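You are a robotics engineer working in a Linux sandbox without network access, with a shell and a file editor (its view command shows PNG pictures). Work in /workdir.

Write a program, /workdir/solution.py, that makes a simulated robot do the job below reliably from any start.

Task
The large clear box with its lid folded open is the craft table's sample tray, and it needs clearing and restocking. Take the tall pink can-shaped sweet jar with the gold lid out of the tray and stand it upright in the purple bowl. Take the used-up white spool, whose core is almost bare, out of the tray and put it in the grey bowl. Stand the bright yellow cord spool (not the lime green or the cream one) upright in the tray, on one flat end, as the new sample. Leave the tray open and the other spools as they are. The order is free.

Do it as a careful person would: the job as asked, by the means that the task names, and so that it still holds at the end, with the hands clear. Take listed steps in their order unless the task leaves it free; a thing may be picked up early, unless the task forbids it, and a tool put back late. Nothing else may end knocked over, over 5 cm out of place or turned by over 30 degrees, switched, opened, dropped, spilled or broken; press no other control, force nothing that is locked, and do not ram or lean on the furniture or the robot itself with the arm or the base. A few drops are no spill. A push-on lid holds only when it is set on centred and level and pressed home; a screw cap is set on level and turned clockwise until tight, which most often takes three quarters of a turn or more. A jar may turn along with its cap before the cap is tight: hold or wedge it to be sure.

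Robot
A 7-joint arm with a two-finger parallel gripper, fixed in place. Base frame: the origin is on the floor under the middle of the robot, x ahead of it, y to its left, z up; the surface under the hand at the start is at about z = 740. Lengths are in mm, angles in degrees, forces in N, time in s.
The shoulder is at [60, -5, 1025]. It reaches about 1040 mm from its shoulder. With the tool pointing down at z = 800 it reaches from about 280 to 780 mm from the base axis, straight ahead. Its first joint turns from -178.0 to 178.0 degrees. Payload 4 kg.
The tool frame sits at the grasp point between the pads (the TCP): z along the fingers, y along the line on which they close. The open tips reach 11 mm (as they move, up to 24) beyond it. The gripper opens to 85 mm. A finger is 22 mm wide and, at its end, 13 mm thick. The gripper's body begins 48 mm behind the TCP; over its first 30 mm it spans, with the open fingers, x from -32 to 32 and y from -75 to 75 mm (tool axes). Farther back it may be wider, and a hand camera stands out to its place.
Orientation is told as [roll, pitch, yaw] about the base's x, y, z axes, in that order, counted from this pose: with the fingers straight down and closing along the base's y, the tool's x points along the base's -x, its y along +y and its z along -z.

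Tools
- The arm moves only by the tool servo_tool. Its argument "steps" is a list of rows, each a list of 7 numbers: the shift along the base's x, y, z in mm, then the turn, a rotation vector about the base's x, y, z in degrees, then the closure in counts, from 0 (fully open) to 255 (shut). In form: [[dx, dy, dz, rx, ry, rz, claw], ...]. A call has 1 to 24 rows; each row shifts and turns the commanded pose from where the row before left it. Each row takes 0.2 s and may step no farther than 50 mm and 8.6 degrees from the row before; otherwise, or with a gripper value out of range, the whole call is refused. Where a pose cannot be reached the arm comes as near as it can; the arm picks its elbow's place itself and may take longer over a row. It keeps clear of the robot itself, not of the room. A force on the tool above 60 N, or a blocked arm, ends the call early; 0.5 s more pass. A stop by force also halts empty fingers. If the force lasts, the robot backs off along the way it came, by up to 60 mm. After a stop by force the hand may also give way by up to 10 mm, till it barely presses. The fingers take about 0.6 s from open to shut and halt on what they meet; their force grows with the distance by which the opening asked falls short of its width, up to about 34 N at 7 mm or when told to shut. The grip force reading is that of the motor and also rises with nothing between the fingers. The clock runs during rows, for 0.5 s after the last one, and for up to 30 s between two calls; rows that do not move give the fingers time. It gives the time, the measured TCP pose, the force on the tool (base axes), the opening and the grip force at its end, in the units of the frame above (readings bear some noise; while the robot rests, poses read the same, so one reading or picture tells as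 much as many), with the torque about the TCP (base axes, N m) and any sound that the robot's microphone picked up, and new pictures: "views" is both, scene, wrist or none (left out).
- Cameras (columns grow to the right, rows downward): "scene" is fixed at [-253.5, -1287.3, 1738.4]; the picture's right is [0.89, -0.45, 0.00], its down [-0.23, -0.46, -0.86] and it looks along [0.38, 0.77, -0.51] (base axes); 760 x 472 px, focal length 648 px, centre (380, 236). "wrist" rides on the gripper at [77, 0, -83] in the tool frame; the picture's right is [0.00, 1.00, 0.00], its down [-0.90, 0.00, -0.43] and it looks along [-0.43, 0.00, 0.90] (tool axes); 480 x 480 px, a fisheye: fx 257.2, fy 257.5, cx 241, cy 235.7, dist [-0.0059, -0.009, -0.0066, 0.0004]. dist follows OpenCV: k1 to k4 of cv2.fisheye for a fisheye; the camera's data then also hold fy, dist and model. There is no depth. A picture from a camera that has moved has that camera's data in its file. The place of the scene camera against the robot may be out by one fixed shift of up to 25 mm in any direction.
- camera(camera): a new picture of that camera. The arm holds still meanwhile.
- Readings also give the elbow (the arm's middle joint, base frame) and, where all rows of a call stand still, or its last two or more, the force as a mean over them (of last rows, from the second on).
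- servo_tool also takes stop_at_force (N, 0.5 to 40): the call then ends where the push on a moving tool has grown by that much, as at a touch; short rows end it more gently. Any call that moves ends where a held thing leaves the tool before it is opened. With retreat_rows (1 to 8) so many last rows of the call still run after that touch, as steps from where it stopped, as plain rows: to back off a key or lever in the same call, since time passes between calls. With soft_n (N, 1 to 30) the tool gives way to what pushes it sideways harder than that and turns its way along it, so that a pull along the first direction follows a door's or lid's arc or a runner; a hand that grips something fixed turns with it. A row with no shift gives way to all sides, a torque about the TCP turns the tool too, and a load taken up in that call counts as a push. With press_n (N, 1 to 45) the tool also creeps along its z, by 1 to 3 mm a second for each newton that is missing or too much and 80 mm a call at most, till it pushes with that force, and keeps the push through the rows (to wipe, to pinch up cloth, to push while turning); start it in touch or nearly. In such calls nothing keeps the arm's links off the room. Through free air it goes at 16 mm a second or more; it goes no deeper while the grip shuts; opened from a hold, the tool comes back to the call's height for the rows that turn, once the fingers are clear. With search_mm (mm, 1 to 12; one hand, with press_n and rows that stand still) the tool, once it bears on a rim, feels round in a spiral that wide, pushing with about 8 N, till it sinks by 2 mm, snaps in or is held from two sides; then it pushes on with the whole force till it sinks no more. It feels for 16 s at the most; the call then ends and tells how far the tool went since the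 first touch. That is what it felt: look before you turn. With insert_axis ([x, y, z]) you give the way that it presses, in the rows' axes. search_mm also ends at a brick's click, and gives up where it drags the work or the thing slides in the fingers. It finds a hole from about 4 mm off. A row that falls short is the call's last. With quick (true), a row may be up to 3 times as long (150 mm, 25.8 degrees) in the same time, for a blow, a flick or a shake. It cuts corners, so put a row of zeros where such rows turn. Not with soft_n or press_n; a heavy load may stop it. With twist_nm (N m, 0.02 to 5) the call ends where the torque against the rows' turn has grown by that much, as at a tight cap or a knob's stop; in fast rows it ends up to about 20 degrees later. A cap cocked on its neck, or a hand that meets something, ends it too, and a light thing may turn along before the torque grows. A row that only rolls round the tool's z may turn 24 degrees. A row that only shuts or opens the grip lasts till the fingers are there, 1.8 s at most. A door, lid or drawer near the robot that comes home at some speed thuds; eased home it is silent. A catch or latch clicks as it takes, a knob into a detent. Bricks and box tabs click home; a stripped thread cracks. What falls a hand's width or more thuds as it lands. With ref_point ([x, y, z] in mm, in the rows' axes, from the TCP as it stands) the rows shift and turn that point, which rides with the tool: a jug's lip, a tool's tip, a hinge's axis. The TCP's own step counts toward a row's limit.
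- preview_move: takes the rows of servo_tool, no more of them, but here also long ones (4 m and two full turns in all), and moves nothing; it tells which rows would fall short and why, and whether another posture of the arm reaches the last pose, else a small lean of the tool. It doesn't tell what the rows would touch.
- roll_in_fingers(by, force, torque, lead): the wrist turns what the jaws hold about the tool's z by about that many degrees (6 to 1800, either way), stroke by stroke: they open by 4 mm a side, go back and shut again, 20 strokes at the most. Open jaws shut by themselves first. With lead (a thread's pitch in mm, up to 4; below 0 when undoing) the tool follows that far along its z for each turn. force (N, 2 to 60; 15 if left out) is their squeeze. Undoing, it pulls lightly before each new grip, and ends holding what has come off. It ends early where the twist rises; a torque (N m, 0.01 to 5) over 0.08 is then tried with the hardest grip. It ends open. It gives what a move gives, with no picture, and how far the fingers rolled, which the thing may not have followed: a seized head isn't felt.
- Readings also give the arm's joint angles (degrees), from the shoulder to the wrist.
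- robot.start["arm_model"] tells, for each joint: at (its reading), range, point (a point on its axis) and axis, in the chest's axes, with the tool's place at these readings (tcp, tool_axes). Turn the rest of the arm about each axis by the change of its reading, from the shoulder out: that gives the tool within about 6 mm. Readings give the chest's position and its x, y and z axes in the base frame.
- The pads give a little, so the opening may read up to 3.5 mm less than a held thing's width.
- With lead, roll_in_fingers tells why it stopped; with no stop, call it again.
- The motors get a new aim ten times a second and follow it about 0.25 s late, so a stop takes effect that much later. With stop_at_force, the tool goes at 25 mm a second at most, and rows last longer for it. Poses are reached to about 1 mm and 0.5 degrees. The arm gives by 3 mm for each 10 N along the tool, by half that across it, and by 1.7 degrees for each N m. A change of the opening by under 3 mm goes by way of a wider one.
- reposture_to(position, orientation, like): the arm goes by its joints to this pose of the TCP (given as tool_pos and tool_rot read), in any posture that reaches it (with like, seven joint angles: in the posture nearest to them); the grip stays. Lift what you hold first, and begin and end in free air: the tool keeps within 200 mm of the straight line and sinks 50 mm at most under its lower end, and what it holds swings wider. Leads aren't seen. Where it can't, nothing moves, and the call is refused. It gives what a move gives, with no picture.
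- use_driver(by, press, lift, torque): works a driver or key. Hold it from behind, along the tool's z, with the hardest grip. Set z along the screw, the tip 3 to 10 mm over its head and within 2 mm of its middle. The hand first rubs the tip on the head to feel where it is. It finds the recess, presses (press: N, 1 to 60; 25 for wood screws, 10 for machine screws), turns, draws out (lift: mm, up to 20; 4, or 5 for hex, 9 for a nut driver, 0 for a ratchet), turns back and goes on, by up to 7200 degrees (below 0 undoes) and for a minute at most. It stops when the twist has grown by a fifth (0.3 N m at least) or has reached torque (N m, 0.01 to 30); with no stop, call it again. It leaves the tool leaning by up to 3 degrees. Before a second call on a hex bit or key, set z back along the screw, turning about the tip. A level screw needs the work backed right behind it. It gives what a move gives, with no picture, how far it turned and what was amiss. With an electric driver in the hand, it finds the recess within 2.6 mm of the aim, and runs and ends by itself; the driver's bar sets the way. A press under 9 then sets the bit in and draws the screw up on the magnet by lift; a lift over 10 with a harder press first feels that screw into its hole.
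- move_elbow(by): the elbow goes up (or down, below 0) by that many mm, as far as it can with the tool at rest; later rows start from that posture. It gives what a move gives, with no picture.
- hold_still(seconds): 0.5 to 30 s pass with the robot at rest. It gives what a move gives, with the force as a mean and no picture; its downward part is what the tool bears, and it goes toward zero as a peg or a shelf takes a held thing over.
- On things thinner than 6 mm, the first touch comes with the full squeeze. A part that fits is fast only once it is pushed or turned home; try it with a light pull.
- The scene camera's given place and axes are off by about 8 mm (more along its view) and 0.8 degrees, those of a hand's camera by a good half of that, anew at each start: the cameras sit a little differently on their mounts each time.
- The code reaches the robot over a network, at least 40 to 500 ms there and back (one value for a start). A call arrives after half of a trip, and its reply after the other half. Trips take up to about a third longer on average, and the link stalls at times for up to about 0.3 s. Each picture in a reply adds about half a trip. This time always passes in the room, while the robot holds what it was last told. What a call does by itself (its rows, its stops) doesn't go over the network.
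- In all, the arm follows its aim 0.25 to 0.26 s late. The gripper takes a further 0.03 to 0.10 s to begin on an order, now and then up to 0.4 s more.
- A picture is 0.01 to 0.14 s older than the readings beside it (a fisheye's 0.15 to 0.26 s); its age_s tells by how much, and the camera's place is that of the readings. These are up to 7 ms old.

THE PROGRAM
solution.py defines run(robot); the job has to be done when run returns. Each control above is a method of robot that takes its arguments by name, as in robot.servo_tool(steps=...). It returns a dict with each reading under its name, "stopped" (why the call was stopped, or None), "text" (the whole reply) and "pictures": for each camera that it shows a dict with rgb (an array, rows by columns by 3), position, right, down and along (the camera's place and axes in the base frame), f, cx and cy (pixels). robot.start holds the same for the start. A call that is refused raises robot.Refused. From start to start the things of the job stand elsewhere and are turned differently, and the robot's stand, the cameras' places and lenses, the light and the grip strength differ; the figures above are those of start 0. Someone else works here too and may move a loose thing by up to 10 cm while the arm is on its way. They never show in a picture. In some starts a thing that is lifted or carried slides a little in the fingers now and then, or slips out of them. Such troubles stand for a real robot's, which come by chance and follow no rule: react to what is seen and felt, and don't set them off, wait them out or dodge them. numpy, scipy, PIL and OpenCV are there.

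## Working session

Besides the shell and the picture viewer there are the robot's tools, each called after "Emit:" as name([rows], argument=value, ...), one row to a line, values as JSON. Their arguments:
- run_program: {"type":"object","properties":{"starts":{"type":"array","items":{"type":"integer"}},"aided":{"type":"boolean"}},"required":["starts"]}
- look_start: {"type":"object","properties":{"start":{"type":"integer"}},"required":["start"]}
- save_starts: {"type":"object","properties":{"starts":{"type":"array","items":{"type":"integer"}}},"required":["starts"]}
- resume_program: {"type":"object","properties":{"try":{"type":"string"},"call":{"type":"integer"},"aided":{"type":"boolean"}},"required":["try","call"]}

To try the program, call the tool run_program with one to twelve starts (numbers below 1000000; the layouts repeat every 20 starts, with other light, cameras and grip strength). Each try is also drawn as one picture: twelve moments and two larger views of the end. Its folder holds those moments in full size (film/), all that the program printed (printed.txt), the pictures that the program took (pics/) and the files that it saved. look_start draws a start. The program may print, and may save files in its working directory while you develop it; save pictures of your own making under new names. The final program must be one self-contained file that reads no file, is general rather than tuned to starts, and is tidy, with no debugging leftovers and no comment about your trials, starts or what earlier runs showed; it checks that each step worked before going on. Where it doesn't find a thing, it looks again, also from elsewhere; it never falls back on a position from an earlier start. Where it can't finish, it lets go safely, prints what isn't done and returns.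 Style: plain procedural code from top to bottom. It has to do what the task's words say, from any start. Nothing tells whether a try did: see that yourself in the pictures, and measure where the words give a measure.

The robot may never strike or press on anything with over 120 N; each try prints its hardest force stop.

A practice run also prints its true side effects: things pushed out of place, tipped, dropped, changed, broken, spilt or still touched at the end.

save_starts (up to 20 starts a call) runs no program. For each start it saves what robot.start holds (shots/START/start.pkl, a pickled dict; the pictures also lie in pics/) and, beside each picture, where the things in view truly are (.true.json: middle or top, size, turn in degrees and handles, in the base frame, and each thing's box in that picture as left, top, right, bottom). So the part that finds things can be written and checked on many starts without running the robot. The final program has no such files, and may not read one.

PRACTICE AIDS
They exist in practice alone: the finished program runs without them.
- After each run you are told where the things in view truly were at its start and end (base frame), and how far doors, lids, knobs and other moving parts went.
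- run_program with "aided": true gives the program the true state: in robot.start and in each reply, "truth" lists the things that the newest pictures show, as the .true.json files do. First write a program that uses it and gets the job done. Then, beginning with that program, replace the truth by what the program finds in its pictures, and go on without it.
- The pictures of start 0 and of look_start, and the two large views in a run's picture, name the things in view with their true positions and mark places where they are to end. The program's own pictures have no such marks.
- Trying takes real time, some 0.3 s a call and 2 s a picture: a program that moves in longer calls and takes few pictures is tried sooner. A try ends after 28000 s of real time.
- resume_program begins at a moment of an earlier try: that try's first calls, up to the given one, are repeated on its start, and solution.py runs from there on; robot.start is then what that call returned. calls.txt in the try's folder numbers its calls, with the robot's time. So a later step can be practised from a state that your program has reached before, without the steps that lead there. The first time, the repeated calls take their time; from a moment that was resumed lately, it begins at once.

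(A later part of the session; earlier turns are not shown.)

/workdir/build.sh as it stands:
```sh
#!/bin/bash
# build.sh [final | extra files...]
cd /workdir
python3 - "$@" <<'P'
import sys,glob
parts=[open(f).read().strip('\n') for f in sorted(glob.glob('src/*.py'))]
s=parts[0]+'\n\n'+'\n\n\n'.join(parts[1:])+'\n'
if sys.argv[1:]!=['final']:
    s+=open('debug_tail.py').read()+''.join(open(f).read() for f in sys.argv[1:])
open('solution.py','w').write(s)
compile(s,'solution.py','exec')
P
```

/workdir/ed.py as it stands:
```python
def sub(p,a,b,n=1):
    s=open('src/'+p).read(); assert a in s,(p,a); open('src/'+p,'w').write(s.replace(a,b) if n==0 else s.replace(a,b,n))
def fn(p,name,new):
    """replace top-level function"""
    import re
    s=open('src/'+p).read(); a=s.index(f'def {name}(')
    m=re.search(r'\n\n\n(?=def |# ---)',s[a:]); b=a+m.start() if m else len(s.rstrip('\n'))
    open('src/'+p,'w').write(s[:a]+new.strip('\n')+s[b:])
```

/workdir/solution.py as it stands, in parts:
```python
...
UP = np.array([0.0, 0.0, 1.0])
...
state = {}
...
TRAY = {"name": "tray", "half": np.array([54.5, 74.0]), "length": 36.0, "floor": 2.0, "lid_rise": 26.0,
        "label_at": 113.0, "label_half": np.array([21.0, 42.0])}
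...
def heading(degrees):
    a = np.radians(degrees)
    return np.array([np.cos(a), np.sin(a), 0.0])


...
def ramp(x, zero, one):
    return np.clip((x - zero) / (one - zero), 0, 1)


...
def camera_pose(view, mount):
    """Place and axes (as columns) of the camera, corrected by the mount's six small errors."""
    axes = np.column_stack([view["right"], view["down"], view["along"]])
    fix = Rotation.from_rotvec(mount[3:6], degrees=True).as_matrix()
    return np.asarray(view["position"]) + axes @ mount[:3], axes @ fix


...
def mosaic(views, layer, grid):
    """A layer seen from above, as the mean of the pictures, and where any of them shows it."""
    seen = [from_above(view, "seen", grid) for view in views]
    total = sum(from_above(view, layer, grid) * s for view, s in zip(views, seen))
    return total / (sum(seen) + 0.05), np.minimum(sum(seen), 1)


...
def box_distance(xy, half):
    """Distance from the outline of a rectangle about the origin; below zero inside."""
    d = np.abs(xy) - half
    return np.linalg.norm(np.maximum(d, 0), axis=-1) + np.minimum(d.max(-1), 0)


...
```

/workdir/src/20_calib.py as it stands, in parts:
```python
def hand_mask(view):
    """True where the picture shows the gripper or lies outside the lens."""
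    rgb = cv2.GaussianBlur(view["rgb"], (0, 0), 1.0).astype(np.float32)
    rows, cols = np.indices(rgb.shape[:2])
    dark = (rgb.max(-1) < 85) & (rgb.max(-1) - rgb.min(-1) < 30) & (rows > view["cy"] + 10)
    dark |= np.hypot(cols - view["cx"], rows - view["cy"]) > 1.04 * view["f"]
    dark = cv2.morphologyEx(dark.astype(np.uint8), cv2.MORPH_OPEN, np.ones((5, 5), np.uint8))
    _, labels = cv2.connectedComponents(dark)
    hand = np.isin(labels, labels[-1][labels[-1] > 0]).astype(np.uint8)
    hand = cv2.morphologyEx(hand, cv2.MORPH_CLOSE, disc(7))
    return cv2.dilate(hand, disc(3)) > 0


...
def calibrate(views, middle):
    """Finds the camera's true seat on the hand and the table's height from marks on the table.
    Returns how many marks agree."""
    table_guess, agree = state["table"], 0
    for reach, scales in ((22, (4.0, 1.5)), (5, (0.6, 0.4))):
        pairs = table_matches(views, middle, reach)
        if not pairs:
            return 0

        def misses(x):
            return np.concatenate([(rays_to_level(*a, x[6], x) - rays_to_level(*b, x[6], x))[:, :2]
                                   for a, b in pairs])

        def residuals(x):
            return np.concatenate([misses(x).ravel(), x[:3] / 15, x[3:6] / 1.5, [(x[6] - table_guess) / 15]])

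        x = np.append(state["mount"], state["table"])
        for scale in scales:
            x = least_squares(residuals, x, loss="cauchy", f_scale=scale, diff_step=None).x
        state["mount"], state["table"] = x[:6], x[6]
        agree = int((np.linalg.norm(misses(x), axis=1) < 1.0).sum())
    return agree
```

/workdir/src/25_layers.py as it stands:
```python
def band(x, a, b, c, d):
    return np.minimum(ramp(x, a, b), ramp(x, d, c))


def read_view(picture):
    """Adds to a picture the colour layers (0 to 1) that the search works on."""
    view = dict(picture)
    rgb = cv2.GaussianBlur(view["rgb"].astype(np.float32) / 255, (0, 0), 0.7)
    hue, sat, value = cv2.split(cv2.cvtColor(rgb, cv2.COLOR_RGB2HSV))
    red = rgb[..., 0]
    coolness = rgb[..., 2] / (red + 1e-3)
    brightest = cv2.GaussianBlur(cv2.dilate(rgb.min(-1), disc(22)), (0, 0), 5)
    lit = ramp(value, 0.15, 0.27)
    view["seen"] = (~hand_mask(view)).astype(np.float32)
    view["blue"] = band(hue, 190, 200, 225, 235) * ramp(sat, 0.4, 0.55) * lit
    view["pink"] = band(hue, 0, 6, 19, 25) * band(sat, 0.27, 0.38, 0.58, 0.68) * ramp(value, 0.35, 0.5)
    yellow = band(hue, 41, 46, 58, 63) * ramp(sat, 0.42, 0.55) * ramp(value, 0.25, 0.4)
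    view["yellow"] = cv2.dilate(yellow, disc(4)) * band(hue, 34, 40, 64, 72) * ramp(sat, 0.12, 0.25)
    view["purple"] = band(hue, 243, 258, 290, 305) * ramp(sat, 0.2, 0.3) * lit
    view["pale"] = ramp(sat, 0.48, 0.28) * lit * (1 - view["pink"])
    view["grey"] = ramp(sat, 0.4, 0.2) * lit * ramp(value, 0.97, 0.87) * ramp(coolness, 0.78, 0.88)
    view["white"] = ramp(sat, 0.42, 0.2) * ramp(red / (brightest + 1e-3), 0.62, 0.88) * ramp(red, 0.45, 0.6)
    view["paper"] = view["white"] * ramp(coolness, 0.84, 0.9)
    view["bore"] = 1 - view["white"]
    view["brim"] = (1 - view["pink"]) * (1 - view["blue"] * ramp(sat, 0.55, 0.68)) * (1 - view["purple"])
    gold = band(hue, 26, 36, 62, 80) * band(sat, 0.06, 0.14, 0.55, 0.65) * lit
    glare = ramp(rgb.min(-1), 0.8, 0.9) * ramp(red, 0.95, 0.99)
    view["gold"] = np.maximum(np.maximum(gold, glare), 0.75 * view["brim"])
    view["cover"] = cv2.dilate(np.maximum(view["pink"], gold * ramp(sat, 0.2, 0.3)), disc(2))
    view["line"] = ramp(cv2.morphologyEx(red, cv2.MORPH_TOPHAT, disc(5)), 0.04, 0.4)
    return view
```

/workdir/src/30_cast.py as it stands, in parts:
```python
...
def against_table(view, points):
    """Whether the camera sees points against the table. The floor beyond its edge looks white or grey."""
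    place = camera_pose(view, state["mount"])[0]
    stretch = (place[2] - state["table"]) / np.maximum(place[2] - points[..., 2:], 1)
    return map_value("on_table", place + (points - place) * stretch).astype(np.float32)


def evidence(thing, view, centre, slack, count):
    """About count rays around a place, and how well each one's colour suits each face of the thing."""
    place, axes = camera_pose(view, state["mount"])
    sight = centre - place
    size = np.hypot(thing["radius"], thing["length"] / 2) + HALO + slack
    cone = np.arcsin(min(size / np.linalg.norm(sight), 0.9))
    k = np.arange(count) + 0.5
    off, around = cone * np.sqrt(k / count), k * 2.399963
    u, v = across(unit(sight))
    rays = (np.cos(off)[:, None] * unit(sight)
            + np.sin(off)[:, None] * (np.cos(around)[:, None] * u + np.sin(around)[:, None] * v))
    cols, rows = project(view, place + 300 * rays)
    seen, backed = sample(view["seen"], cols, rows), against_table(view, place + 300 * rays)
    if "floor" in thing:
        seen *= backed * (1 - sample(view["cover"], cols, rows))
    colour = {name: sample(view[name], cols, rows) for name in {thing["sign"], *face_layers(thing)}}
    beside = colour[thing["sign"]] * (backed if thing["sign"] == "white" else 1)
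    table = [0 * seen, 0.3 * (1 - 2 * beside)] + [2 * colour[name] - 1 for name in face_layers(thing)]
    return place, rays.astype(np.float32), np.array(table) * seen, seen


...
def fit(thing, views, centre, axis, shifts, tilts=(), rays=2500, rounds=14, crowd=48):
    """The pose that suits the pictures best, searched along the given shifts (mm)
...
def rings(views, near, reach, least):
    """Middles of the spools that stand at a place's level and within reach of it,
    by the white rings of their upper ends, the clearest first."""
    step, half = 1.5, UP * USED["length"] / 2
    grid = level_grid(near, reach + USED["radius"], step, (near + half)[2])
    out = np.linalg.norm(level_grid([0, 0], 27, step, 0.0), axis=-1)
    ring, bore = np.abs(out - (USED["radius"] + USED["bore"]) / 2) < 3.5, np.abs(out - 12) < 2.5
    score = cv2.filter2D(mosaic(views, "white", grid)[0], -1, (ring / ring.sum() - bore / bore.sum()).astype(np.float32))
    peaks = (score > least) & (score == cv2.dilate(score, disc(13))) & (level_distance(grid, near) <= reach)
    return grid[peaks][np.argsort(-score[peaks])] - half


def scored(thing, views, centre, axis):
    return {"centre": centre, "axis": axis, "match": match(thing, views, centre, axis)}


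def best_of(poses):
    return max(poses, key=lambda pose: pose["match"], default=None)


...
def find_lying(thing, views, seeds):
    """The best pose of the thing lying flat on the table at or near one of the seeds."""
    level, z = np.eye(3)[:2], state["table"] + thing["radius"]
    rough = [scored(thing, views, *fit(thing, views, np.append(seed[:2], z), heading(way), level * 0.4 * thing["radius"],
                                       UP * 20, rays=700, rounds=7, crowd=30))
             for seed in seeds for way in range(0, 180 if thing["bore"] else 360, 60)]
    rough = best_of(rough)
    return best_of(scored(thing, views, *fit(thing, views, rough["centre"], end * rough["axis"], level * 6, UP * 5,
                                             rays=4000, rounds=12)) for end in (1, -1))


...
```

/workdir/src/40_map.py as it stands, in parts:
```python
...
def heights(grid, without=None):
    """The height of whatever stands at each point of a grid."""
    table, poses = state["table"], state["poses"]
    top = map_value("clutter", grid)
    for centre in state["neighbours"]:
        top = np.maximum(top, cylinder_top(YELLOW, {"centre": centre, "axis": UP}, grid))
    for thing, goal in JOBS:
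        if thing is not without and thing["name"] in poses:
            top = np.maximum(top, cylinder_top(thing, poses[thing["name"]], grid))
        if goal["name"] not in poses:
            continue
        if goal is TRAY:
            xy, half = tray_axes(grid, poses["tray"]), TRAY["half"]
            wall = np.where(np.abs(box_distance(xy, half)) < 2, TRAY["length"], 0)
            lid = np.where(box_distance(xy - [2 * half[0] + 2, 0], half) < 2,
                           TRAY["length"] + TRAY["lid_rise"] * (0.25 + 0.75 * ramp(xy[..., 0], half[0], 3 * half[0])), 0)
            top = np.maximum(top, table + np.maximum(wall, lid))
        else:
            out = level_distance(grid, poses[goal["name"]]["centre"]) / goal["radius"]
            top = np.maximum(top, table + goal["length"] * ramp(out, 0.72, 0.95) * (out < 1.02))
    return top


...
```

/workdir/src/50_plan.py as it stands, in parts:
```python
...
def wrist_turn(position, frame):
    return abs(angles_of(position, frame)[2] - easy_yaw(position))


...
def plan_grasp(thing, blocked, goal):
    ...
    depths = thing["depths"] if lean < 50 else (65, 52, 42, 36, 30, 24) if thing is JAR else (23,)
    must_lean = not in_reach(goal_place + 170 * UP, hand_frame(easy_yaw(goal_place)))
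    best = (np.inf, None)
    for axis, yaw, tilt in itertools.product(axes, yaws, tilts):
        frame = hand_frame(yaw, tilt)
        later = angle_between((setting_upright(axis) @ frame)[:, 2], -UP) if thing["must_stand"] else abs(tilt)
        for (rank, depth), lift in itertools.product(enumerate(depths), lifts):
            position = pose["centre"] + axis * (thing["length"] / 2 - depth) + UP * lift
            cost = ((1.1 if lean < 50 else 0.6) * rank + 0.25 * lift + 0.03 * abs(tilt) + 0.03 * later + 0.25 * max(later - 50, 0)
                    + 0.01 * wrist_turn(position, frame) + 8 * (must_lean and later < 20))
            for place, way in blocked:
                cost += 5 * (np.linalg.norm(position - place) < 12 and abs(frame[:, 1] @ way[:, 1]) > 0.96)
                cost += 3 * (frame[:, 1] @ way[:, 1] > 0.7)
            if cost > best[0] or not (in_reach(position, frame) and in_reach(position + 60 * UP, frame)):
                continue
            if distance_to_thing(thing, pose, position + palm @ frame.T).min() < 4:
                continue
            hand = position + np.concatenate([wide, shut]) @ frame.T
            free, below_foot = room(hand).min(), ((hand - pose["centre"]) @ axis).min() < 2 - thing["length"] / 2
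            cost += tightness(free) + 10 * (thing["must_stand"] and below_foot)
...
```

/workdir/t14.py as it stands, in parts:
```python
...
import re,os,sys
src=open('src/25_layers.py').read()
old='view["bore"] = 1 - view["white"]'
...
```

```bash
cd /workdir && cp -r src /tmp/src_bak_018 && cat > /tmp/e.py <<'E'
import sys; sys.path.insert(0,'/workdir')
from ed import *
sub('25_layers.py','''    view["bore"] = 1 - view["white"]
''','''    # In an overexposed picture the inside of a spool looks almost as bright as its end.
    overexposed = ramp(brightest, 0.85, 0.97)
    view["bore"] = 1 - view["white"] * ramp(brightness - 0.13 * overexposed, 0.62, 0.88)
''')
sub('25_layers.py','ramp(red / (brightest + 1e-3), 0.62, 0.88)','ramp(brightness, 0.62, 0.88)')
sub('25_layers.py','''    lit = ramp(value''','''    brightness = red / (brightest + 1e-3)
    lit = ramp(value''')
sub('25_layers.py','def band(x','''# ---------------------------------------------------------------- colours

def band(x''')
sub('20_calib.py','def hand_mask(view):','''# ---------------------------------------------------------------- calibration

def hand_mask(view):''')
sub('20_calib.py',', diff_step=None','')
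sub('30_cast.py','''    score = cv2.filter2D(mosaic(views, "white", grid)[0], -1, (ring / ring.sum() - bore / bore.sum()).astype(np.float32))
''','''    pattern = (ring / ring.sum() - bore / bore.sum()).astype(np.float32)
    score = cv2.filter2D(mosaic(views, "white", grid)[0], -1, pattern)
''')
sub('30_cast.py','''    rough = [scored(thing, views, *fit(thing, views, np.append(seed[:2], z), heading(way), level * 0.4 * thing["radius"],
                                       UP * 20, rays=700, rounds=7, crowd=30))
             for seed in seeds for way in range(0, 180 if thing["bore"] else 360, 60)]
    rough = best_of(rough)
''','''    rough = best_of(scored(thing, views, *fit(thing, views, np.append(seed[:2], z), heading(way),
                                              level * 0.4 * thing["radius"], UP * 20, rays=700, rounds=7, crowd=30))
                    for seed in seeds for way in range(0, 180 if thing["bore"] else 360, 60))
''')
sub('30_cast.py','''    place, axes = camera_pose(view, state["mount"])
    sight = centre - place''','''    place = camera_pose(view, state["mount"])[0]
    sight = centre - place''')
sub('40_map.py','''            lid = np.where(box_distance(xy - [2 * half[0] + 2, 0], half) < 2,
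                           TRAY["length"] + TRAY["lid_rise"] * (0.25 + 0.75 * ramp(xy[..., 0], half[0], 3 * half[0])), 0)
''','''            rise = TRAY["lid_rise"] * (0.25 + 0.75 * ramp(xy[..., 0], half[0], 3 * half[0]))
            lid = np.where(box_distance(xy - [2 * half[0] + 2, 0], half) < 2, TRAY["length"] + rise, 0)
''')
sub('50_plan.py','''            cost = ((1.1 if lean < 50 else 0.6) * rank + 0.25 * lift + 0.03 * abs(tilt) + 0.03 * later + 0.25 * max(later - 50, 0)
                    + 0.01 * wrist_turn(position, frame) + 8 * (must_lean and later < 20))
''','''            cost = ((1.1 if lean < 50 else 0.6) * rank + 0.25 * lift + 0.03 * abs(tilt)
                    + 0.03 * later + 0.25 * max(later - 50, 0) + 8 * (must_lean and later < 20)
                    + 0.01 * wrist_turn(position, frame))
''')
E
python3 /tmp/e.py && ./build.sh final && awk 'length>120' solution.py | wc -l; python3 -m pyflakes solution.py 2>&1 | head; wc -l solution.py; grep -n "truth\|open(\|pickle\|trace\|debug" solution.py
```

```text
0
python3.13: No module named pyflakes
1380 solution.py
```

Emit:
run_program(starts=[100,101,102,103,104,105,106,107,108,109])

```text
start 100: the program ran to its end; ended at 269 s after 56 calls; force stops 0; side effects: none; picture: runs/019_start100/film.png
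truly, at the start (base frame, mm): sealed fruit drop jar middle [320.0, 93.0, 807.0], turned -90.0 degrees; kit bowl middle [387.0, 242.0, 765.0], turned -16.0 degrees; used-up cord spool middle [320.0, 17.0, 765.0], turned -90.0 degrees; slop bowl middle [400.0, -343.0, 770.0], turned 71.0 degrees; cord spool middle [882.0, 165.0, 808.0], turned -90.0 degrees; card box middle [320.0, 60.0, 758.0], turned -90.0 degrees; second jig outer clip lever middle [595.0, -10.0, 829.0], turned to -2.0 degrees (shut -2.0, open 24.0); letter clip middle [612.0, -5.0, 839.0], turned 15.0 degrees; card box lid middle [432.0, 60.0, 783.0], turned to 170.0 degrees (shut 0.0, open 170.0); bracelet jig middle [696.0, 18.0, 784.0], turned 15.0 degrees; second jig sliding post middle [727.0, 27.0, 784.0], slid to 0.0 (shut 0.0, open 140.0); second jig inner clip lever middle [781.0, 41.0, 829.0], turned to -2.0 degrees (shut -2.0, open 24.0); second jig wing nut middle [755.0, 34.0, 787.0], turned to 0.0 degrees (shut 0.0, open 180.0); letter clip middle [798.0, 45.0, 839.0], turned 15.0 degrees; complex bracelet instruction sheet middle [670.0, 198.0, 740.0]; simple bracelet instruction sheet middle [670.0, 201.0, 740.0]
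truly, at the end (base frame, mm): sealed fruit drop jar middle [387.0, 241.0, 809.0], turned -90.0 degrees; kit bowl middle [387.0, 242.0, 765.0], turned -16.0 degrees; used-up cord spool middle [402.0, -341.0, 767.0], turned -90.0 degrees; slop bowl middle [400.0, -343.0, 770.0], turned 71.0 degrees; cord spool middle [322.0, 58.0, 765.0], turned -147.0 degrees; card box middle [320.0, 60.0, 758.0], turned -90.0 degrees; workshop card middle [585.0, -400.0, 740.0], turned -97.0 degrees; workshop card middle [600.0, -260.0, 740.0], turned -85.0 degrees; spare clip lever middle [591.0, -528.0, 752.0], turned to -35.0 degrees (shut -35.0, open 24.0); letter clip middle [597.0, -539.0, 762.0], turned -65.0 degrees; dial middle [560.0, -620.0, 788.0], turned to 0.0 degrees (shut 0.0, open 355.0); session timer middle [560.0, -620.0, 757.0], turned -90.0 degrees; pencil middle [690.0, -410.0, 744.0], turned -82.0 degrees
truly, parts that move: second jig outer clip lever turns from -2 (shut) to 24 (open) degrees: -2 at the start, -2 to -2 on the way, -2 at the end; card box lid turns from 0 (shut) to 170 (open) degrees: 170 at the start, 170 to 170 on the way, 170 at the end; second jig sliding post slides from 0 (shut) to 140 (open) mm: 0 at the start, 0 to 0 on the way, 0 at the end; second jig inner clip lever turns from -2 (shut) to 24 (open) degrees: -2 at the start, -2 to -2 on the way, -2 at the end; second jig wing nut turns from 0 (shut) to 180 (open) degrees: 0 at the start, 0 to 0 on the way, 0 at the end; first jig outer clip lever turns from -2 (shut) to 24 (open) degrees: -2 at the start, -2 to -2 on the way, -2 at the end; first jig sliding post slides from 0 (shut) to 140 (open) mm: 0 at the start, 0 to 0 on the way, 0 at the end; red pliers arm turns from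 0 (shut) to 10 (open) degrees: -0 at the start, -0 to -0 on the way, -0 at the end
Done: the tray is cleared and restocked.

start 101: the program ran to its end; ended at 263 s after 58 calls; force stops 0; side effects: none; picture: runs/019_start101/film.png
truly, at the start (base frame, mm): sealed fruit drop jar middle [320.0, 43.0, 807.0], turned -90.0 degrees; kit bowl middle [375.0, 335.0, 765.0], turned 80.0 degrees; used-up cord spool middle [320.0, -33.0, 765.0], turned -90.0 degrees; slop bowl middle [455.0, -350.0, 770.0], turned 96.0 degrees; cord spool middle [882.0, 115.0, 808.0], turned -90.0 degrees; card box middle [320.0, 10.0, 758.0], turned -90.0 degrees; first jig outer clip lever middle [641.0, 390.0, 829.0], turned to -2.0 degrees (shut -2.0, open 24.0); letter clip middle [656.0, 380.0, 839.0], turned -34.0 degrees; card box lid middle [431.0, 10.0, 783.0], turned to 170.0 degrees (shut 0.0, open 170.0); orange braided sample middle [533.0, 461.0, 742.0]; braid bracelet instruction sheet middle [673.0, 204.0, 741.0]; bracelet jig middle [728.0, 331.0, 784.0], turned -34.0 degrees; simple bracelet instruction sheet middle [670.0, 151.0, 740.0]; complex bracelet instruction sheet middle [670.0, 148.0, 740.0]; first jig sliding post middle [755.0, 313.0, 784.0], slid to 0.0 (shut 0.0, open 140.0); first jig inner clip lever middle [801.0, 282.0, 829.0], turned to -2.0 degrees (shut -2.0, open 24.0)
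truly, at the end (base frame, mm): sealed fruit drop jar middle [376.0, 335.0, 809.0], turned -90.0 degrees; kit bowl middle [375.0, 335.0, 765.0], turned 80.0 degrees; used-up cord spool middle [456.0, -349.0, 767.0], turned -102.0 degrees; slop bowl middle [455.0, -350.0, 770.0], turned 96.0 degrees; cord spool middle [318.0, 10.0, 765.0], turned 70.0 degrees; card box middle [320.0, 10.0, 758.0], turned -90.0 degrees; workshop card middle [585.0, -450.0, 740.0], turned -97.0 degrees; workshop card middle [600.0, -310.0, 740.0], turned -85.0 degrees; spare clip lever middle [591.0, -578.0, 752.0], turned to -35.0 degrees (shut -35.0, open 24.0); letter clip middle [597.0, -589.0, 762.0], turned -65.0 degrees; dial middle [560.0, -670.0, 788.0], turned to 0.0 degrees (shut 0.0, open 355.0); pencil middle [690.0, -460.0, 744.0], turned -82.0 degrees; session timer middle [560.0, -670.0, 757.0], turned -90.0 degrees; second jig outer clip lever middle [595.0, -60.0, 829.0], turned to -2.0 degrees (shut -2.0, open 24.0); rubber stamp middle [730.0, -320.0, 775.0], turned -84.0 degrees; card box lid middle [432.0, 10.0, 783.0], turned to 170.0 degrees (shut 0.0, open 170.0)
truly, parts that move: first jig outer clip lever turns from -2 (shut) to 24 (open) degrees: -2 at the start, -2 to -2 on the way, -2 at the end; card box lid turns from 0 (shut) to 170 (open) degrees: 170 at the start, 170 to 170 on the way, 170 at the end; first jig sliding post slides from 0 (shut) to 140 (open) mm: 0 at the start, 0 to 0 on the way, 0 at the end; first jig inner clip lever turns from -2 (shut) to 24 (open) degrees: -2 at the start, -2 to -2 on the way, -2 at the end; second jig outer clip lever turns from -2 (shut) to 24 (open) degrees: -2 at the start, -2 to -2 on the way, -2 at the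 end; second jig sliding post slides from 0 (shut) to 140 (open) mm: 0 at the start, 0 to 0 on the way, 0 at the end; second jig inner clip lever turns from -2 (shut) to 24 (open) degrees: -2 at the start, -2 to -2 on the way, -2 at the end; second jig wing nut turns from 0 (shut) to 180 (open) degrees: 0 at the start, 0 to 0 on the way, 0 at the end
Done: the tray is cleared and restocked.

start 102: the program ran to its end; ended at 275 s after 59 calls; force stops 0; side effects: none; picture: runs/019_start102/film.png
truly, at the start (base frame, mm): sealed fruit drop jar middle [320.0, 93.0, 807.0], turned -90.0 degrees; kit bowl middle [393.0, 454.0, 765.0], turned -16.0 degrees; used-up cord spool middle [320.0, 17.0, 765.0], turned -90.0 degrees; slop bowl middle [271.0, -229.0, 770.0], turned -87.0 degrees; cord spool middle [882.0, 165.0, 808.0], turned -90.0 degrees; card box middle [320.0, 60.0, 758.0], turned -90.0 degrees; card box lid middle [432.0, 60.0, 783.0], turned to 170.0 degrees (shut 0.0, open 170.0); first jig outer clip lever middle [641.0, 440.0, 829.0], turned to -2.0 degrees (shut -2.0, open 24.0); letter clip middle [656.0, 430.0, 839.0], turned -34.0 degrees; orange braided sample middle [533.0, 511.0, 742.0]
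truly, at the end (base frame, mm): sealed fruit drop jar middle [393.0, 454.0, 809.0], turned -90.0 degrees; kit bowl middle [393.0, 454.0, 765.0], turned -16.0 degrees; used-up cord spool middle [270.0, -228.0, 767.0], turned -90.0 degrees; slop bowl middle [271.0, -229.0, 770.0], turned -87.0 degrees; cord spool middle [320.0, 61.0, 765.0], turned -164.0 degrees; card box middle [320.0, 60.0, 758.0], turned -90.0 degrees; card box lid middle [432.0, 60.0, 783.0], turned to 170.0 degrees (shut 0.0, open 170.0)
truly, parts that move: card box lid turns from 0 (shut) to 170 (open) degrees: 170 at the start, 170 to 170 on the way, 170 at the end; first jig outer clip lever turns from -2 (shut) to 24 (open) degrees: -2 at the start, -2 to -2 on the way, -2 at the end; second jig outer clip lever turns from -2 (shut) to 24 (open) degrees: -2 at the start, -2 to -2 on the way, -2 at the end; second jig sliding post slides from 0 (shut) to 140 (open) mm: 0 at the start, 0 to 0 on the way, 0 at the end; second jig inner clip lever turns from -2 (shut) to 24 (open) degrees: -2 at the start, -2 to -2 on the way, -2 at the end; second jig wing nut turns from 0 (shut) to 180 (open) degrees: 0 at the start, 0 to 0 on the way, 0 at the end; first jig sliding post slides from 0 (shut) to 140 (open) mm: 0 at the start, 0 to 0 on the way, 0 at the end; red pliers arm turns from 0 (shut) to 10 (open) degrees: -0 at the start, -0 to -0 on the way, -0 at the end
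Done: the tray is cleared and restocked.

start 103: the program ran to its end; ended at 306 s after 67 calls; force stops 0; side effects: none; picture: runs/019_start103/film.png
truly, at the start (base frame, mm): sealed fruit drop jar middle [320.0, 93.0, 807.0], turned -90.0 degrees; kit bowl middle [395.0, 560.0, 765.0], turned -107.0 degrees; used-up cord spool middle [320.0, 17.0, 765.0], turned -90.0 degrees; slop bowl middle [331.0, -315.0, 770.0], turned 100.0 degrees; cord spool middle [882.0, 165.0, 808.0], turned -90.0 degrees; card box middle [320.0, 60.0, 758.0], turned -90.0 degrees; card box lid middle [431.0, 60.0, 783.0], turned to 170.0 degrees (shut 0.0, open 170.0); first jig outer clip lever middle [641.0, 440.0, 829.0], turned to -2.0 degrees (shut -2.0, open 24.0); letter clip middle [655.0, 430.0, 839.0], turned -34.0 degrees; second jig outer clip lever middle [595.0, -10.0, 829.0], turned to -2.0 degrees (shut -2.0, open 24.0); orange braided sample middle [533.0, 511.0, 742.0]; letter clip middle [612.0, -5.0, 839.0], turned 15.0 degrees; braid bracelet instruction sheet middle [673.0, 254.0, 741.0]; simple bracelet instruction sheet middle [670.0, 201.0, 740.0]; complex bracelet instruction sheet middle [670.0, 198.0, 740.0]
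truly, at the end (base frame, mm): sealed fruit drop jar middle [396.0, 560.0, 809.0], turned -90.0 degrees; kit bowl middle [395.0, 560.0, 765.0], turned -107.0 degrees; used-up cord spool middle [335.0, -314.0, 767.0], turned -78.0 degrees; slop bowl middle [333.0, -315.0, 770.0], turned 100.0 degrees; cord spool middle [319.0, 60.0, 765.0], turned -155.0 degrees; card box middle [320.0, 60.0, 758.0], turned -90.0 degrees; workshop card middle [585.0, -400.0, 740.0], turned -97.0 degrees; workshop card middle [600.0, -260.0, 740.0], turned -85.0 degrees; spare clip lever middle [591.0, -527.0, 752.0], turned to -35.0 degrees (shut -35.0, open 24.0); dial middle [560.0, -620.0, 788.0], turned to 0.0 degrees (shut 0.0, open 355.0); letter clip middle [597.0, -539.0, 762.0], turned -65.0 degrees; session timer middle [560.0, -620.0, 757.0], turned -90.0 degrees
truly, parts that move: card box lid turns from 0 (shut) to 170 (open) degrees: 170 at the start, 170 to 170 on the way, 170 at the end; first jig outer clip lever turns from -2 (shut) to 24 (open) degrees: -2 at the start, -2 to -2 on the way, -2 at the end; second jig outer clip lever turns from -2 (shut) to 24 (open) degrees: -2 at the start, -2 to -2 on the way, -2 at the end; second jig sliding post slides from 0 (shut) to 140 (open) mm: 0 at the start, 0 to 0 on the way, 0 at the end; second jig inner clip lever turns from -2 (shut) to 24 (open) degrees: -2 at the start, -2 to -2 on the way, -2 at the end; second jig wing nut turns from 0 (shut) to 180 (open) degrees: 0 at the start, 0 to 0 on the way, 0 at the end; first jig sliding post slides from 0 (shut) to 140 (open) mm: 0 at the start, 0 to 0 on the way, 0 at the end; red pliers arm turns from 0 (shut) to 10 (open) degrees: -0 at the start, -0 to -0 on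 the way, -0 at the end
Done: the tray is cleared and restocked.

start 104: the program ran to its end; ended at 306 s after 62 calls; force stops 0; side effects: none; picture: runs/019_start104/film.png
truly, at the start (base frame, mm): sealed fruit drop jar middle [320.0, 93.0, 807.0], turned -90.0 degrees; kit bowl middle [357.0, 293.0, 765.0], turned 173.0 degrees; used-up cord spool middle [320.0, 17.0, 765.0], turned -90.0 degrees; slop bowl middle [378.0, -194.0, 770.0], turned 45.0 degrees; cord spool middle [882.0, 165.0, 808.0], turned -90.0 degrees; card box middle [320.0, 60.0, 758.0], turned -90.0 degrees; card box lid middle [432.0, 60.0, 783.0], turned to 170.0 degrees (shut 0.0, open 170.0); first jig outer clip lever middle [641.0, 440.0, 829.0], turned to -2.0 degrees (shut -2.0, open 24.0)
truly, at the end (base frame, mm): sealed fruit drop jar middle [357.0, 292.0, 809.0], turned -90.0 degrees; kit bowl middle [357.0, 293.0, 765.0], turned 173.0 degrees; used-up cord spool middle [378.0, -189.0, 767.0], turned -93.0 degrees; slop bowl middle [378.0, -194.0, 770.0], turned 45.0 degrees; cord spool middle [317.0, 64.0, 765.0], turned -160.0 degrees; card box middle [320.0, 60.0, 758.0], turned -90.0 degrees; workshop card middle [600.0, -260.0, 740.0], turned -85.0 degrees; workshop card middle [585.0, -400.0, 740.0], turned -97.0 degrees; card box lid middle [432.0, 60.0, 783.0], turned to 170.0 degrees (shut 0.0, open 170.0); second jig outer clip lever middle [595.0, -10.0, 829.0], turned to -2.0 degrees (shut -2.0, open 24.0); letter clip middle [612.0, -5.0, 839.0], turned 15.0 degrees; spare clip lever middle [591.0, -528.0, 752.0], turned to -35.0 degrees (shut -35.0, open 24.0); letter clip middle [597.0, -539.0, 762.0], turned -65.0 degrees
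truly, parts that move: card box lid turns from 0 (shut) to 170 (open) degrees: 170 at the start, 170 to 170 on the way, 170 at the end; first jig outer clip lever turns from -2 (shut) to 24 (open) degrees: -2 at the start, -2 to -2 on the way, -2 at the end; second jig outer clip lever turns from -2 (shut) to 24 (open) degrees: -2 at the start, -2 to -2 on the way, -2 at the end; second jig sliding post slides from 0 (shut) to 140 (open) mm: 0 at the start, 0 to 0 on the way, 0 at the end; second jig inner clip lever turns from -2 (shut) to 24 (open) degrees: -2 at the start, -2 to -2 on the way, -2 at the end; second jig wing nut turns from 0 (shut) to 180 (open) degrees: 0 at the start, 0 to 0 on the way, 0 at the end; first jig sliding post slides from 0 (shut) to 140 (open) mm: 0 at the start, 0 to 0 on the way, 0 at the end; red pliers arm turns from 0 (shut) to 10 (open) degrees: -0 at the start, -0 to -0 on the way, -0 at the end
Done: the tray is cleared and restocked.

start 105: the program ran to its end; ended at 303 s after 64 calls; force stops 0; side effects: none; picture: runs/019_start105/film.png
truly, at the start (base frame, mm): sealed fruit drop jar middle [320.0, 93.0, 807.0], turned -90.0 degrees; kit bowl middle [389.0, 385.0, 765.0], turned -163.0 degrees; used-up cord spool middle [320.0, 17.0, 765.0], turned -90.0 degrees; slop bowl middle [397.0, -132.0, 770.0], turned -100.0 degrees; cord spool middle [882.0, 165.0, 808.0], turned -90.0 degrees; card box middle [320.0, 60.0, 758.0], turned -90.0 degrees; first jig outer clip lever middle [641.0, 440.0, 829.0], turned to -2.0 degrees (shut -2.0, open 24.0); letter clip middle [656.0, 430.0, 839.0], turned -34.0 degrees; orange braided sample middle [533.0, 511.0, 742.0]; card box lid middle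 [432.0, 60.0, 783.0], turned to 170.0 degrees (shut 0.0, open 170.0); red pliers arm middle [557.0, 604.0, 745.0], turned to -0.0 degrees (shut 0.0, open 10.0); bracelet jig middle [728.0, 381.0, 784.0], turned -34.0 degrees; braid bracelet instruction sheet middle [673.0, 254.0, 741.0]; mini pliers middle [564.0, 624.0, 744.0], turned 10.0 degrees; simple bracelet instruction sheet middle [670.0, 201.0, 740.0]; complex bracelet instruction sheet middle [670.0, 198.0, 740.0]
truly, at the end (base frame, mm): sealed fruit drop jar middle [391.0, 385.0, 809.0], turned -90.0 degrees; kit bowl middle [389.0, 385.0, 765.0], turned -163.0 degrees; used-up cord spool middle [317.0, -121.0, 767.0], turned -95.0 degrees; slop bowl middle [316.0, -123.0, 770.0], turned -98.0 degrees; cord spool middle [320.0, 61.0, 765.0], turned -161.0 degrees; card box middle [320.0, 60.0, 758.0], turned -90.0 degrees; card box lid middle [432.0, 60.0, 783.0], turned to 170.0 degrees (shut 0.0, open 170.0); second jig outer clip lever middle [595.0, -10.0, 829.0], turned to -2.0 degrees (shut -2.0, open 24.0); workshop card middle [600.0, -260.0, 740.0], turned -85.0 degrees; letter clip middle [612.0, -5.0, 839.0], turned 15.0 degrees
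truly, parts that move: first jig outer clip lever turns from -2 (shut) to 24 (open) degrees: -2 at the start, -2 to -2 on the way, -2 at the end; card box lid turns from 0 (shut) to 170 (open) degrees: 170 at the start, 170 to 170 on the way, 170 at the end; red pliers arm turns from 0 (shut) to 10 (open) degrees: -0 at the start, -0 to -0 on the way, -0 at the end; second jig outer clip lever turns from -2 (shut) to 24 (open) degrees: -2 at the start, -2 to -2 on the way, -2 at the end; second jig sliding post slides from 0 (shut) to 140 (open) mm: 0 at the start, 0 to 0 on the way, 0 at the end; second jig inner clip lever turns from -2 (shut) to 24 (open) degrees: -2 at the start, -2 to -2 on the way, -2 at the end; second jig wing nut turns from 0 (shut) to 180 (open) degrees: 0 at the start, 0 to 0 on the way, 0 at the end; first jig sliding post slides from 0 (shut) to 140 (open) mm: 0 at the start, 0 to 0 on the way, 0 at the end
Done: the tray is cleared and restocked.

start 106: the program ran to its end; ended at 284 s after 62 calls; force stops 0; side effects: none; picture: runs/019_start106/film.png
truly, at the start (base frame, mm): sealed fruit drop jar middle [320.0, 43.0, 807.0], turned -90.0 degrees; kit bowl middle [271.0, 233.0, 765.0], turned 102.0 degrees; used-up cord spool middle [320.0, -33.0, 765.0], turned -90.0 degrees; slop bowl middle [299.0, -223.0, 770.0], turned -16.0 degrees; cord spool middle [882.0, 115.0, 808.0], turned -90.0 degrees; card box middle [320.0, 10.0, 758.0], turned -90.0 degrees; second jig outer clip lever middle [595.0, -60.0, 829.0], turned to -2.0 degrees (shut -2.0, open 24.0); letter clip middle [612.0, -55.0, 839.0], turned 15.0 degrees; workshop card middle [600.0, -310.0, 740.0], turned -85.0 degrees; card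 box lid middle [431.0, 10.0, 783.0], turned to 170.0 degrees (shut 0.0, open 170.0); bracelet jig middle [696.0, -32.0, 784.0], turned 15.0 degrees; rubber stamp middle [730.0, -320.0, 775.0], turned -84.0 degrees; second jig sliding post middle [727.0, -23.0, 784.0], slid to 0.0 (shut 0.0, open 140.0); second jig inner clip lever middle [781.0, -9.0, 829.0], turned to -2.0 degrees (shut -2.0, open 24.0); workshop card middle [585.0, -450.0, 740.0], turned -97.0 degrees; letter clip middle [798.0, -5.0, 839.0], turned 15.0 degrees
truly, at the end (base frame, mm): sealed fruit drop jar middle [272.0, 232.0, 809.0], turned -88.0 degrees; kit bowl middle [271.0, 233.0, 765.0], turned 102.0 degrees; used-up cord spool middle [297.0, -223.0, 767.0], turned -95.0 degrees; slop bowl middle [299.0, -223.0, 770.0], turned -16.0 degrees; cord spool middle [321.0, 10.0, 765.0], turned 129.0 degrees; card box middle [320.0, 10.0, 758.0], turned -90.0 degrees; card box lid middle [432.0, 10.0, 783.0], turned to 170.0 degrees (shut 0.0, open 170.0); workshop card middle [600.0, -310.0, 740.0], turned -85.0 degrees; second jig outer clip lever middle [595.0, -60.0, 829.0], turned to -2.0 degrees (shut -2.0, open 24.0)
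truly, parts that move: second jig outer clip lever turns from -2 (shut) to 24 (open) degrees: -2 at the start, -2 to -2 on the way, -2 at the end; card box lid turns from 0 (shut) to 170 (open) degrees: 170 at the start, 170 to 170 on the way, 170 at the end; second jig sliding post slides from 0 (shut) to 140 (open) mm: 0 at the start, 0 to 0 on the way, 0 at the end; second jig inner clip lever turns from -2 (shut) to 24 (open) degrees: -2 at the start, -2 to -2 on the way, -2 at the end; second jig wing nut turns from 0 (shut) to 180 (open) degrees: 0 at the start, 0 to 0 on the way, 0 at the end; first jig outer clip lever turns from -2 (shut) to 24 (open) degrees: -2 at the start, -2 to -2 on the way, -2 at the end; first jig sliding post slides from 0 (shut) to 140 (open) mm: 0 at the start, 0 to 0 on the way, 0 at the end; first jig inner clip lever turns from -2 (shut) to 24 (open) degrees: -2 at the start, -2 to -2 on the way, -2 at the end
Done: the tray is cleared and restocked.

start 107: the program ran to its end; ended at 342 s after 79 calls; force stops 0; side effects: none; picture: runs/019_start107/film.png
truly, at the start (base frame, mm): sealed fruit drop jar middle [320.0, 93.0, 807.0], turned -90.0 degrees; kit bowl middle [389.0, 486.0, 765.0], turned 129.0 degrees; used-up cord spool middle [320.0, 17.0, 765.0], turned -90.0 degrees; slop bowl middle [414.0, -269.0, 770.0], turned 77.0 degrees; cord spool middle [882.0, 165.0, 808.0], turned -90.0 degrees; card box middle [320.0, 60.0, 758.0], turned -90.0 degrees; second jig outer clip lever middle [595.0, -10.0, 829.0], turned to -2.0 degrees (shut -2.0, open 24.0); letter clip middle [612.0, -5.0, 839.0], turned 15.0 degrees; workshop card middle [600.0, -260.0, 740.0], turned -85.0 degrees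; card box lid middle [432.0, 60.0, 783.0], turned to 170.0 degrees (shut 0.0, open 170.0); rubber stamp middle [730.0, -270.0, 775.0], turned -84.0 degrees; workshop card middle [585.0, -400.0, 740.0], turned -97.0 degrees; bracelet jig middle [696.0, 18.0, 784.0], turned 15.0 degrees; second jig sliding post middle [727.0, 27.0, 784.0], slid to 0.0 (shut 0.0, open 140.0); pencil middle [690.0, -410.0, 744.0], turned -82.0 degrees; second jig inner clip lever middle [781.0, 41.0, 829.0], turned to -2.0 degrees (shut -2.0, open 24.0)
truly, at the end (base frame, mm): sealed fruit drop jar middle [393.0, 487.0, 809.0], turned -82.0 degrees; kit bowl middle [389.0, 486.0, 765.0], turned 129.0 degrees; used-up cord spool middle [414.0, -268.0, 767.0], turned -93.0 degrees; slop bowl middle [414.0, -269.0, 770.0], turned 77.0 degrees; cord spool middle [319.0, 59.0, 765.0], turned -156.0 degrees; card box middle [320.0, 60.0, 758.0], turned -90.0 degrees; workshop card middle [585.0, -400.0, 740.0], turned -97.0 degrees; workshop card middle [600.0, -260.0, 740.0], turned -85.0 degrees; spare clip lever middle [591.0, -528.0, 752.0], turned to -35.0 degrees (shut -35.0, open 24.0); letter clip middle [597.0, -539.0, 762.0], turned -65.0 degrees; pencil middle [690.0, -410.0, 744.0], turned -82.0 degrees; session timer middle [560.0, -620.0, 757.0], turned -90.0 degrees; second jig outer clip lever middle [595.0, -10.0, 829.0], turned to -2.0 degrees (shut -2.0, open 24.0); card box lid middle [432.0, 60.0, 783.0], turned to 170.0 degrees (shut 0.0, open 170.0); letter clip middle [612.0, -5.0, 839.0], turned 15.0 degrees; rubber stamp middle [730.0, -270.0, 775.0], turned -84.0 degrees
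truly, parts that move: second jig outer clip lever turns from -2 (shut) to 24 (open) degrees: -2 at the start, -2 to -2 on the way, -2 at the end; card box lid turns from 0 (shut) to 170 (open) degrees: 170 at the start, 170 to 170 on the way, 170 at the end; second jig sliding post slides from 0 (shut) to 140 (open) mm: 0 at the start, 0 to 0 on the way, 0 at the end; second jig inner clip lever turns from -2 (shut) to 24 (open) degrees: -2 at the start, -2 to -2 on the way, -2 at the end; second jig wing nut turns from 0 (shut) to 180 (open) degrees: 0 at the start, 0 to 0 on the way, 0 at the end; first jig outer clip lever turns from -2 (shut) to 24 (open) degrees: -2 at the start, -2 to -2 on the way, -2 at the end; first jig sliding post slides from 0 (shut) to 140 (open) mm: 0 at the start, 0 to 0 on the way, 0 at the end; red pliers arm turns from 0 (shut) to 10 (open) degrees: -0 at the start, -0 to -0 on the way, -0 at the end
Done: the tray is cleared and restocked.

start 108: the program ran to its end; ended at 292 s after 63 calls; force stops 0; side effects: none; picture: runs/019_start108/film.png
truly, at the start (base frame, mm): sealed fruit drop jar middle [320.0, 93.0, 807.0], turned -90.0 degrees; kit bowl middle [324.0, 434.0, 765.0], turned 22.0 degrees; used-up cord spool middle [320.0, 17.0, 765.0], turned -90.0 degrees; slop bowl middle [439.0, -234.0, 770.0], turned -35.0 degrees; cord spool middle [882.0, 165.0, 808.0], turned -90.0 degrees; card box middle [320.0, 60.0, 758.0], turned -90.0 degrees; card box lid middle [431.0, 60.0, 783.0], turned to 170.0 degrees (shut 0.0, open 170.0); first jig outer clip lever middle [641.0, 440.0, 829.0], turned to -2.0 degrees (shut -2.0, open 24.0); letter clip middle [655.0, 430.0, 839.0], turned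 -34.0 degrees
truly, at the end (base frame, mm): sealed fruit drop jar middle [325.0, 434.0, 809.0], turned -90.0 degrees; kit bowl middle [324.0, 434.0, 765.0], turned 22.0 degrees; used-up cord spool middle [441.0, -233.0, 767.0], turned -110.0 degrees; slop bowl middle [439.0, -234.0, 770.0], turned -35.0 degrees; cord spool middle [322.0, 62.0, 765.0], turned -146.0 degrees; card box middle [320.0, 60.0, 758.0], turned -90.0 degrees; workshop card middle [600.0, -260.0, 740.0], turned -85.0 degrees; workshop card middle [585.0, -400.0, 740.0], turned -97.0 degrees; spare clip lever middle [591.0, -527.0, 752.0], turned to -35.0 degrees (shut -35.0, open 24.0); second jig outer clip lever middle [595.0, -10.0, 829.0], turned to -2.0 degrees (shut -2.0, open 24.0); letter clip middle [597.0, -539.0, 762.0], turned -65.0 degrees; letter clip middle [612.0, -5.0, 839.0], turned 15.0 degrees; pencil middle [690.0, -410.0, 744.0], turned -82.0 degrees; card box lid middle [432.0, 60.0, 783.0], turned to 170.0 degrees (shut 0.0, open 170.0); rubber stamp middle [730.0, -270.0, 775.0], turned -84.0 degrees; dial middle [560.0, -620.0, 788.0], turned to 0.0 degrees (shut 0.0, open 355.0)
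truly, parts that move: card box lid turns from 0 (shut) to 170 (open) degrees: 170 at the start, 170 to 170 on the way, 170 at the end; first jig outer clip lever turns from -2 (shut) to 24 (open) degrees: -2 at the start, -2 to -2 on the way, -2 at the end; second jig outer clip lever turns from -2 (shut) to 24 (open) degrees: -2 at the start, -2 to -2 on the way, -2 at the end; second jig sliding post slides from 0 (shut) to 140 (open) mm: 0 at the start, 0 to 0 on the way, 0 at the end; second jig inner clip lever turns from -2 (shut) to 24 (open) degrees: -2 at the start, -2 to -2 on the way, -2 at the end; second jig wing nut turns from 0 (shut) to 180 (open) degrees: 0 at the start, 0 to 0 on the way, 0 at the end; first jig sliding post slides from 0 (shut) to 140 (open) mm: 0 at the start, 0 to 0 on the way, 0 at the end; red pliers arm turns from 0 (shut) to 10 (open) degrees: -0 at the start, -0 to -0 on the way, -0 at the end
Done: the tray is cleared and restocked.

start 109: the program ran to its end; ended at 263 s after 58 calls; force stops 0; side effects: none; picture: runs/019_start109/film.png
truly, at the start (base frame, mm): sealed fruit drop jar middle [320.0, 93.0, 807.0], turned -90.0 degrees; kit bowl middle [264.0, 307.0, 765.0], turned 18.0 degrees; used-up cord spool middle [320.0, 17.0, 765.0], turned -90.0 degrees; slop bowl middle [259.0, -287.0, 770.0], turned -102.0 degrees; cord spool middle [882.0, 165.0, 808.0], turned -90.0 degrees; card box middle [320.0, 60.0, 758.0], turned -90.0 degrees; second jig outer clip lever middle [595.0, -10.0, 829.0], turned to -2.0 degrees (shut -2.0, open 24.0); card box lid middle [432.0, 60.0, 783.0], turned to 170.0 degrees (shut 0.0, open 170.0); letter clip middle [612.0, -5.0, 839.0], turned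 15.0 degrees; bracelet jig middle [696.0, 18.0, 784.0], turned 15.0 degrees; second jig sliding post middle [727.0, 27.0, 784.0], slid to 0.0 (shut 0.0, open 140.0); second jig inner clip lever middle [781.0, 41.0, 829.0], turned to -2.0 degrees (shut -2.0, open 24.0); workshop card middle [600.0, -260.0, 740.0], turned -85.0 degrees
truly, at the end (base frame, mm): sealed fruit drop jar middle [264.0, 308.0, 809.0], turned -90.0 degrees; kit bowl middle [264.0, 307.0, 765.0], turned 18.0 degrees; used-up cord spool middle [259.0, -286.0, 767.0], turned -90.0 degrees; slop bowl middle [259.0, -287.0, 770.0], turned -102.0 degrees; cord spool middle [321.0, 60.0, 765.0], turned -155.0 degrees; card box middle [320.0, 60.0, 758.0], turned -90.0 degrees
truly, parts that move: second jig outer clip lever turns from -2 (shut) to 24 (open) degrees: -2 at the start, -2 to -2 on the way, -2 at the end; card box lid turns from 0 (shut) to 170 (open) degrees: 170 at the start, 170 to 170 on the way, 170 at the end; second jig sliding post slides from 0 (shut) to 140 (open) mm: 0 at the start, 0 to 0 on the way, 0 at the end; second jig inner clip lever turns from -2 (shut) to 24 (open) degrees: -2 at the start, -2 to -2 on the way, -2 at the end; second jig wing nut turns from 0 (shut) to 180 (open) degrees: 0 at the start, 0 to 0 on the way, 0 at the end; first jig outer clip lever turns from -2 (shut) to 24 (open) degrees: -2 at the start, -2 to -2 on the way, -2 at the end; first jig sliding post slides from 0 (shut) to 140 (open) mm: 0 at the start, 0 to 0 on the way, 0 at the end; red pliers arm turns from 0 (shut) to 10 (open) degrees: -0 at the start, -0 to -0 on the way, -0 at the end
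Done: the tray is cleared and restocked.
```

View /workdir/runs/019_start107/film.png

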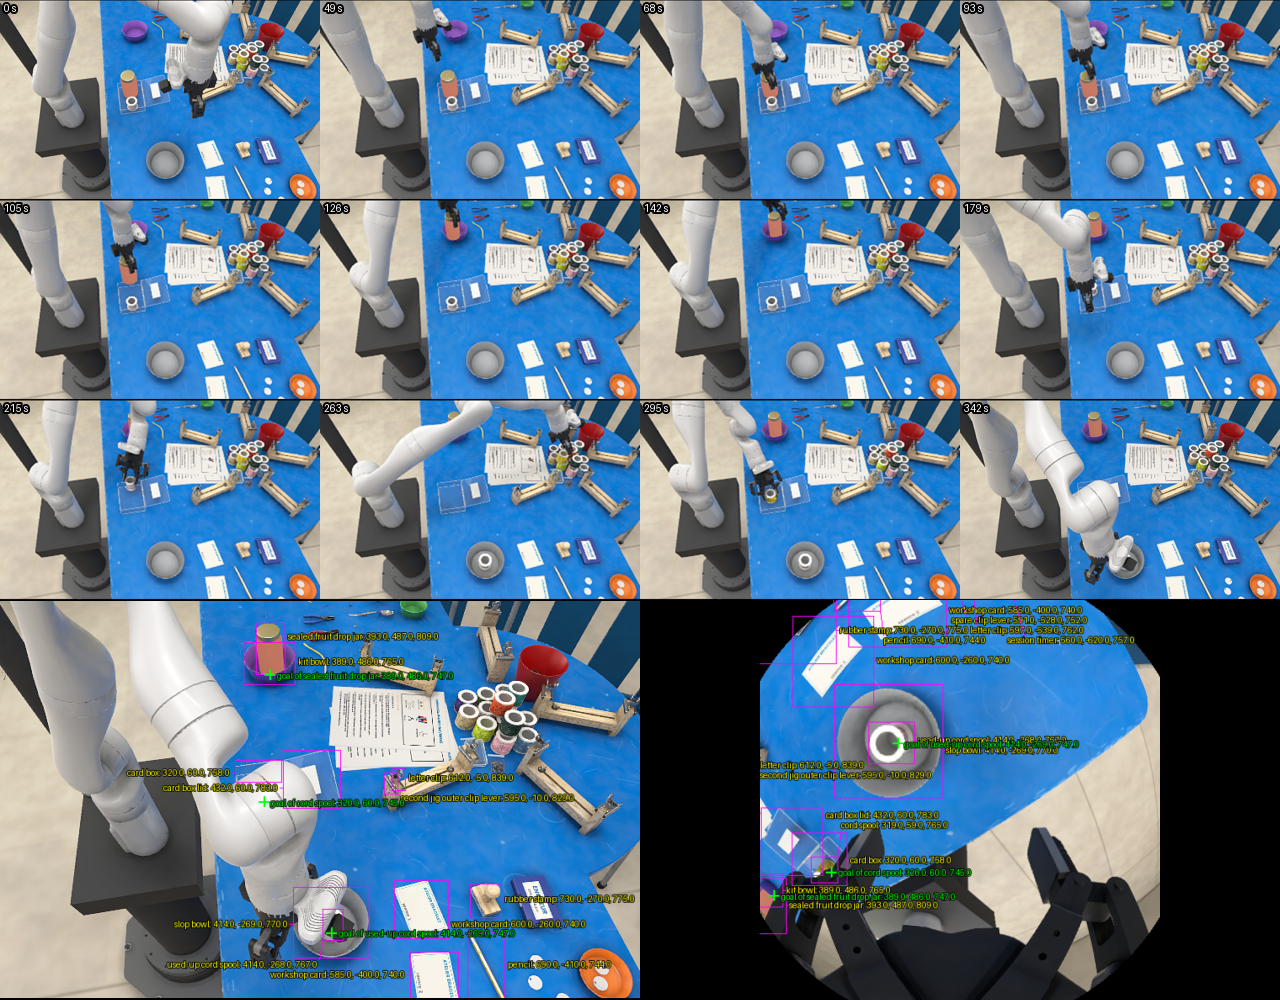

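```bash
cd /workdir && ls runs/019_start107 && cut -c1-220 runs/019_start107/calls.txt | head -90
```

```text
calls.txt
film
film.png
pics
printed.txt
solution.py
1 5.7 s reposture_to
2 6.7 s servo_tool
3 10.1 s servo_tool
4 12.1 s servo_tool
5 15.9 s servo_tool
6 49.2 s servo_tool
7 52.3 s servo_tool
8 61.6 s servo_tool
9 66.0 s servo_tool
10 68.1 s servo_tool
11 71.2 s servo_tool
12 73.6 s servo_tool
13 75.1 s servo_tool
14 76.8 s servo_tool
15 78.9 s servo_tool
16 82.0 s servo_tool
17 92.6 s servo_tool
18 97.0 s servo_tool
19 98.8 s servo_tool
20 101.7 s servo_tool
21 105.3 s servo_tool
22 108.9 s servo_tool
23 112.5 s servo_tool
24 116.0 s servo_tool
25 119.2 s servo_tool
26 122.8 s servo_tool
27 126.2 s servo_tool
28 130.0 s servo_tool
29 133.2 s servo_tool
30 138.3 s servo_tool
31 139.8 s servo_tool
32 141.9 s servo_tool
33 144.0 s servo_tool
34 147.2 s servo_tool
35 155.4 s servo_tool
36 158.5 s servo_tool
37 169.7 s servo_tool
38 173.1 s servo_tool
39 175.9 s servo_tool
40 179.0 s servo_tool
41 183.2 s servo_tool
42 186.3 s servo_tool
43 201.9 s servo_tool
44 203.3 s servo_tool
45 206.3 s servo_tool
46 208.4 s servo_tool
47 211.4 s servo_tool
48 215.3 s servo_tool
49 219.8 s servo_tool
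50 224.4 s servo_tool
51 228.6 s servo_tool
52 235.4 s servo_tool
53 236.8 s servo_tool
54 239.8 s servo_tool
55 242.9 s servo_tool
56 245.9 s servo_tool
57 252.8 s servo_tool
58 255.8 s servo_tool
59 263.2 s servo_tool
60 267.1 s servo_tool
61 269.1 s servo_tool
62 271.7 s servo_tool
63 275.0 s servo_tool
64 278.2 s servo_tool
65 281.6 s servo_tool
66 286.8 s servo_tool
67 294.7 s servo_tool
68 296.1 s servo_tool
69 297.5 s servo_tool
70 299.0 s servo_tool
71 305.1 s reposture_to
72 307.0 s servo_tool
73 310.1 s servo_tool
74 320.3 s servo_tool
75 323.3 s servo_tool
76 333.2 s servo_tool
77 335.1 s servo_tool
78 338.1 s servo_tool
79 342.0 s servo_tool
```

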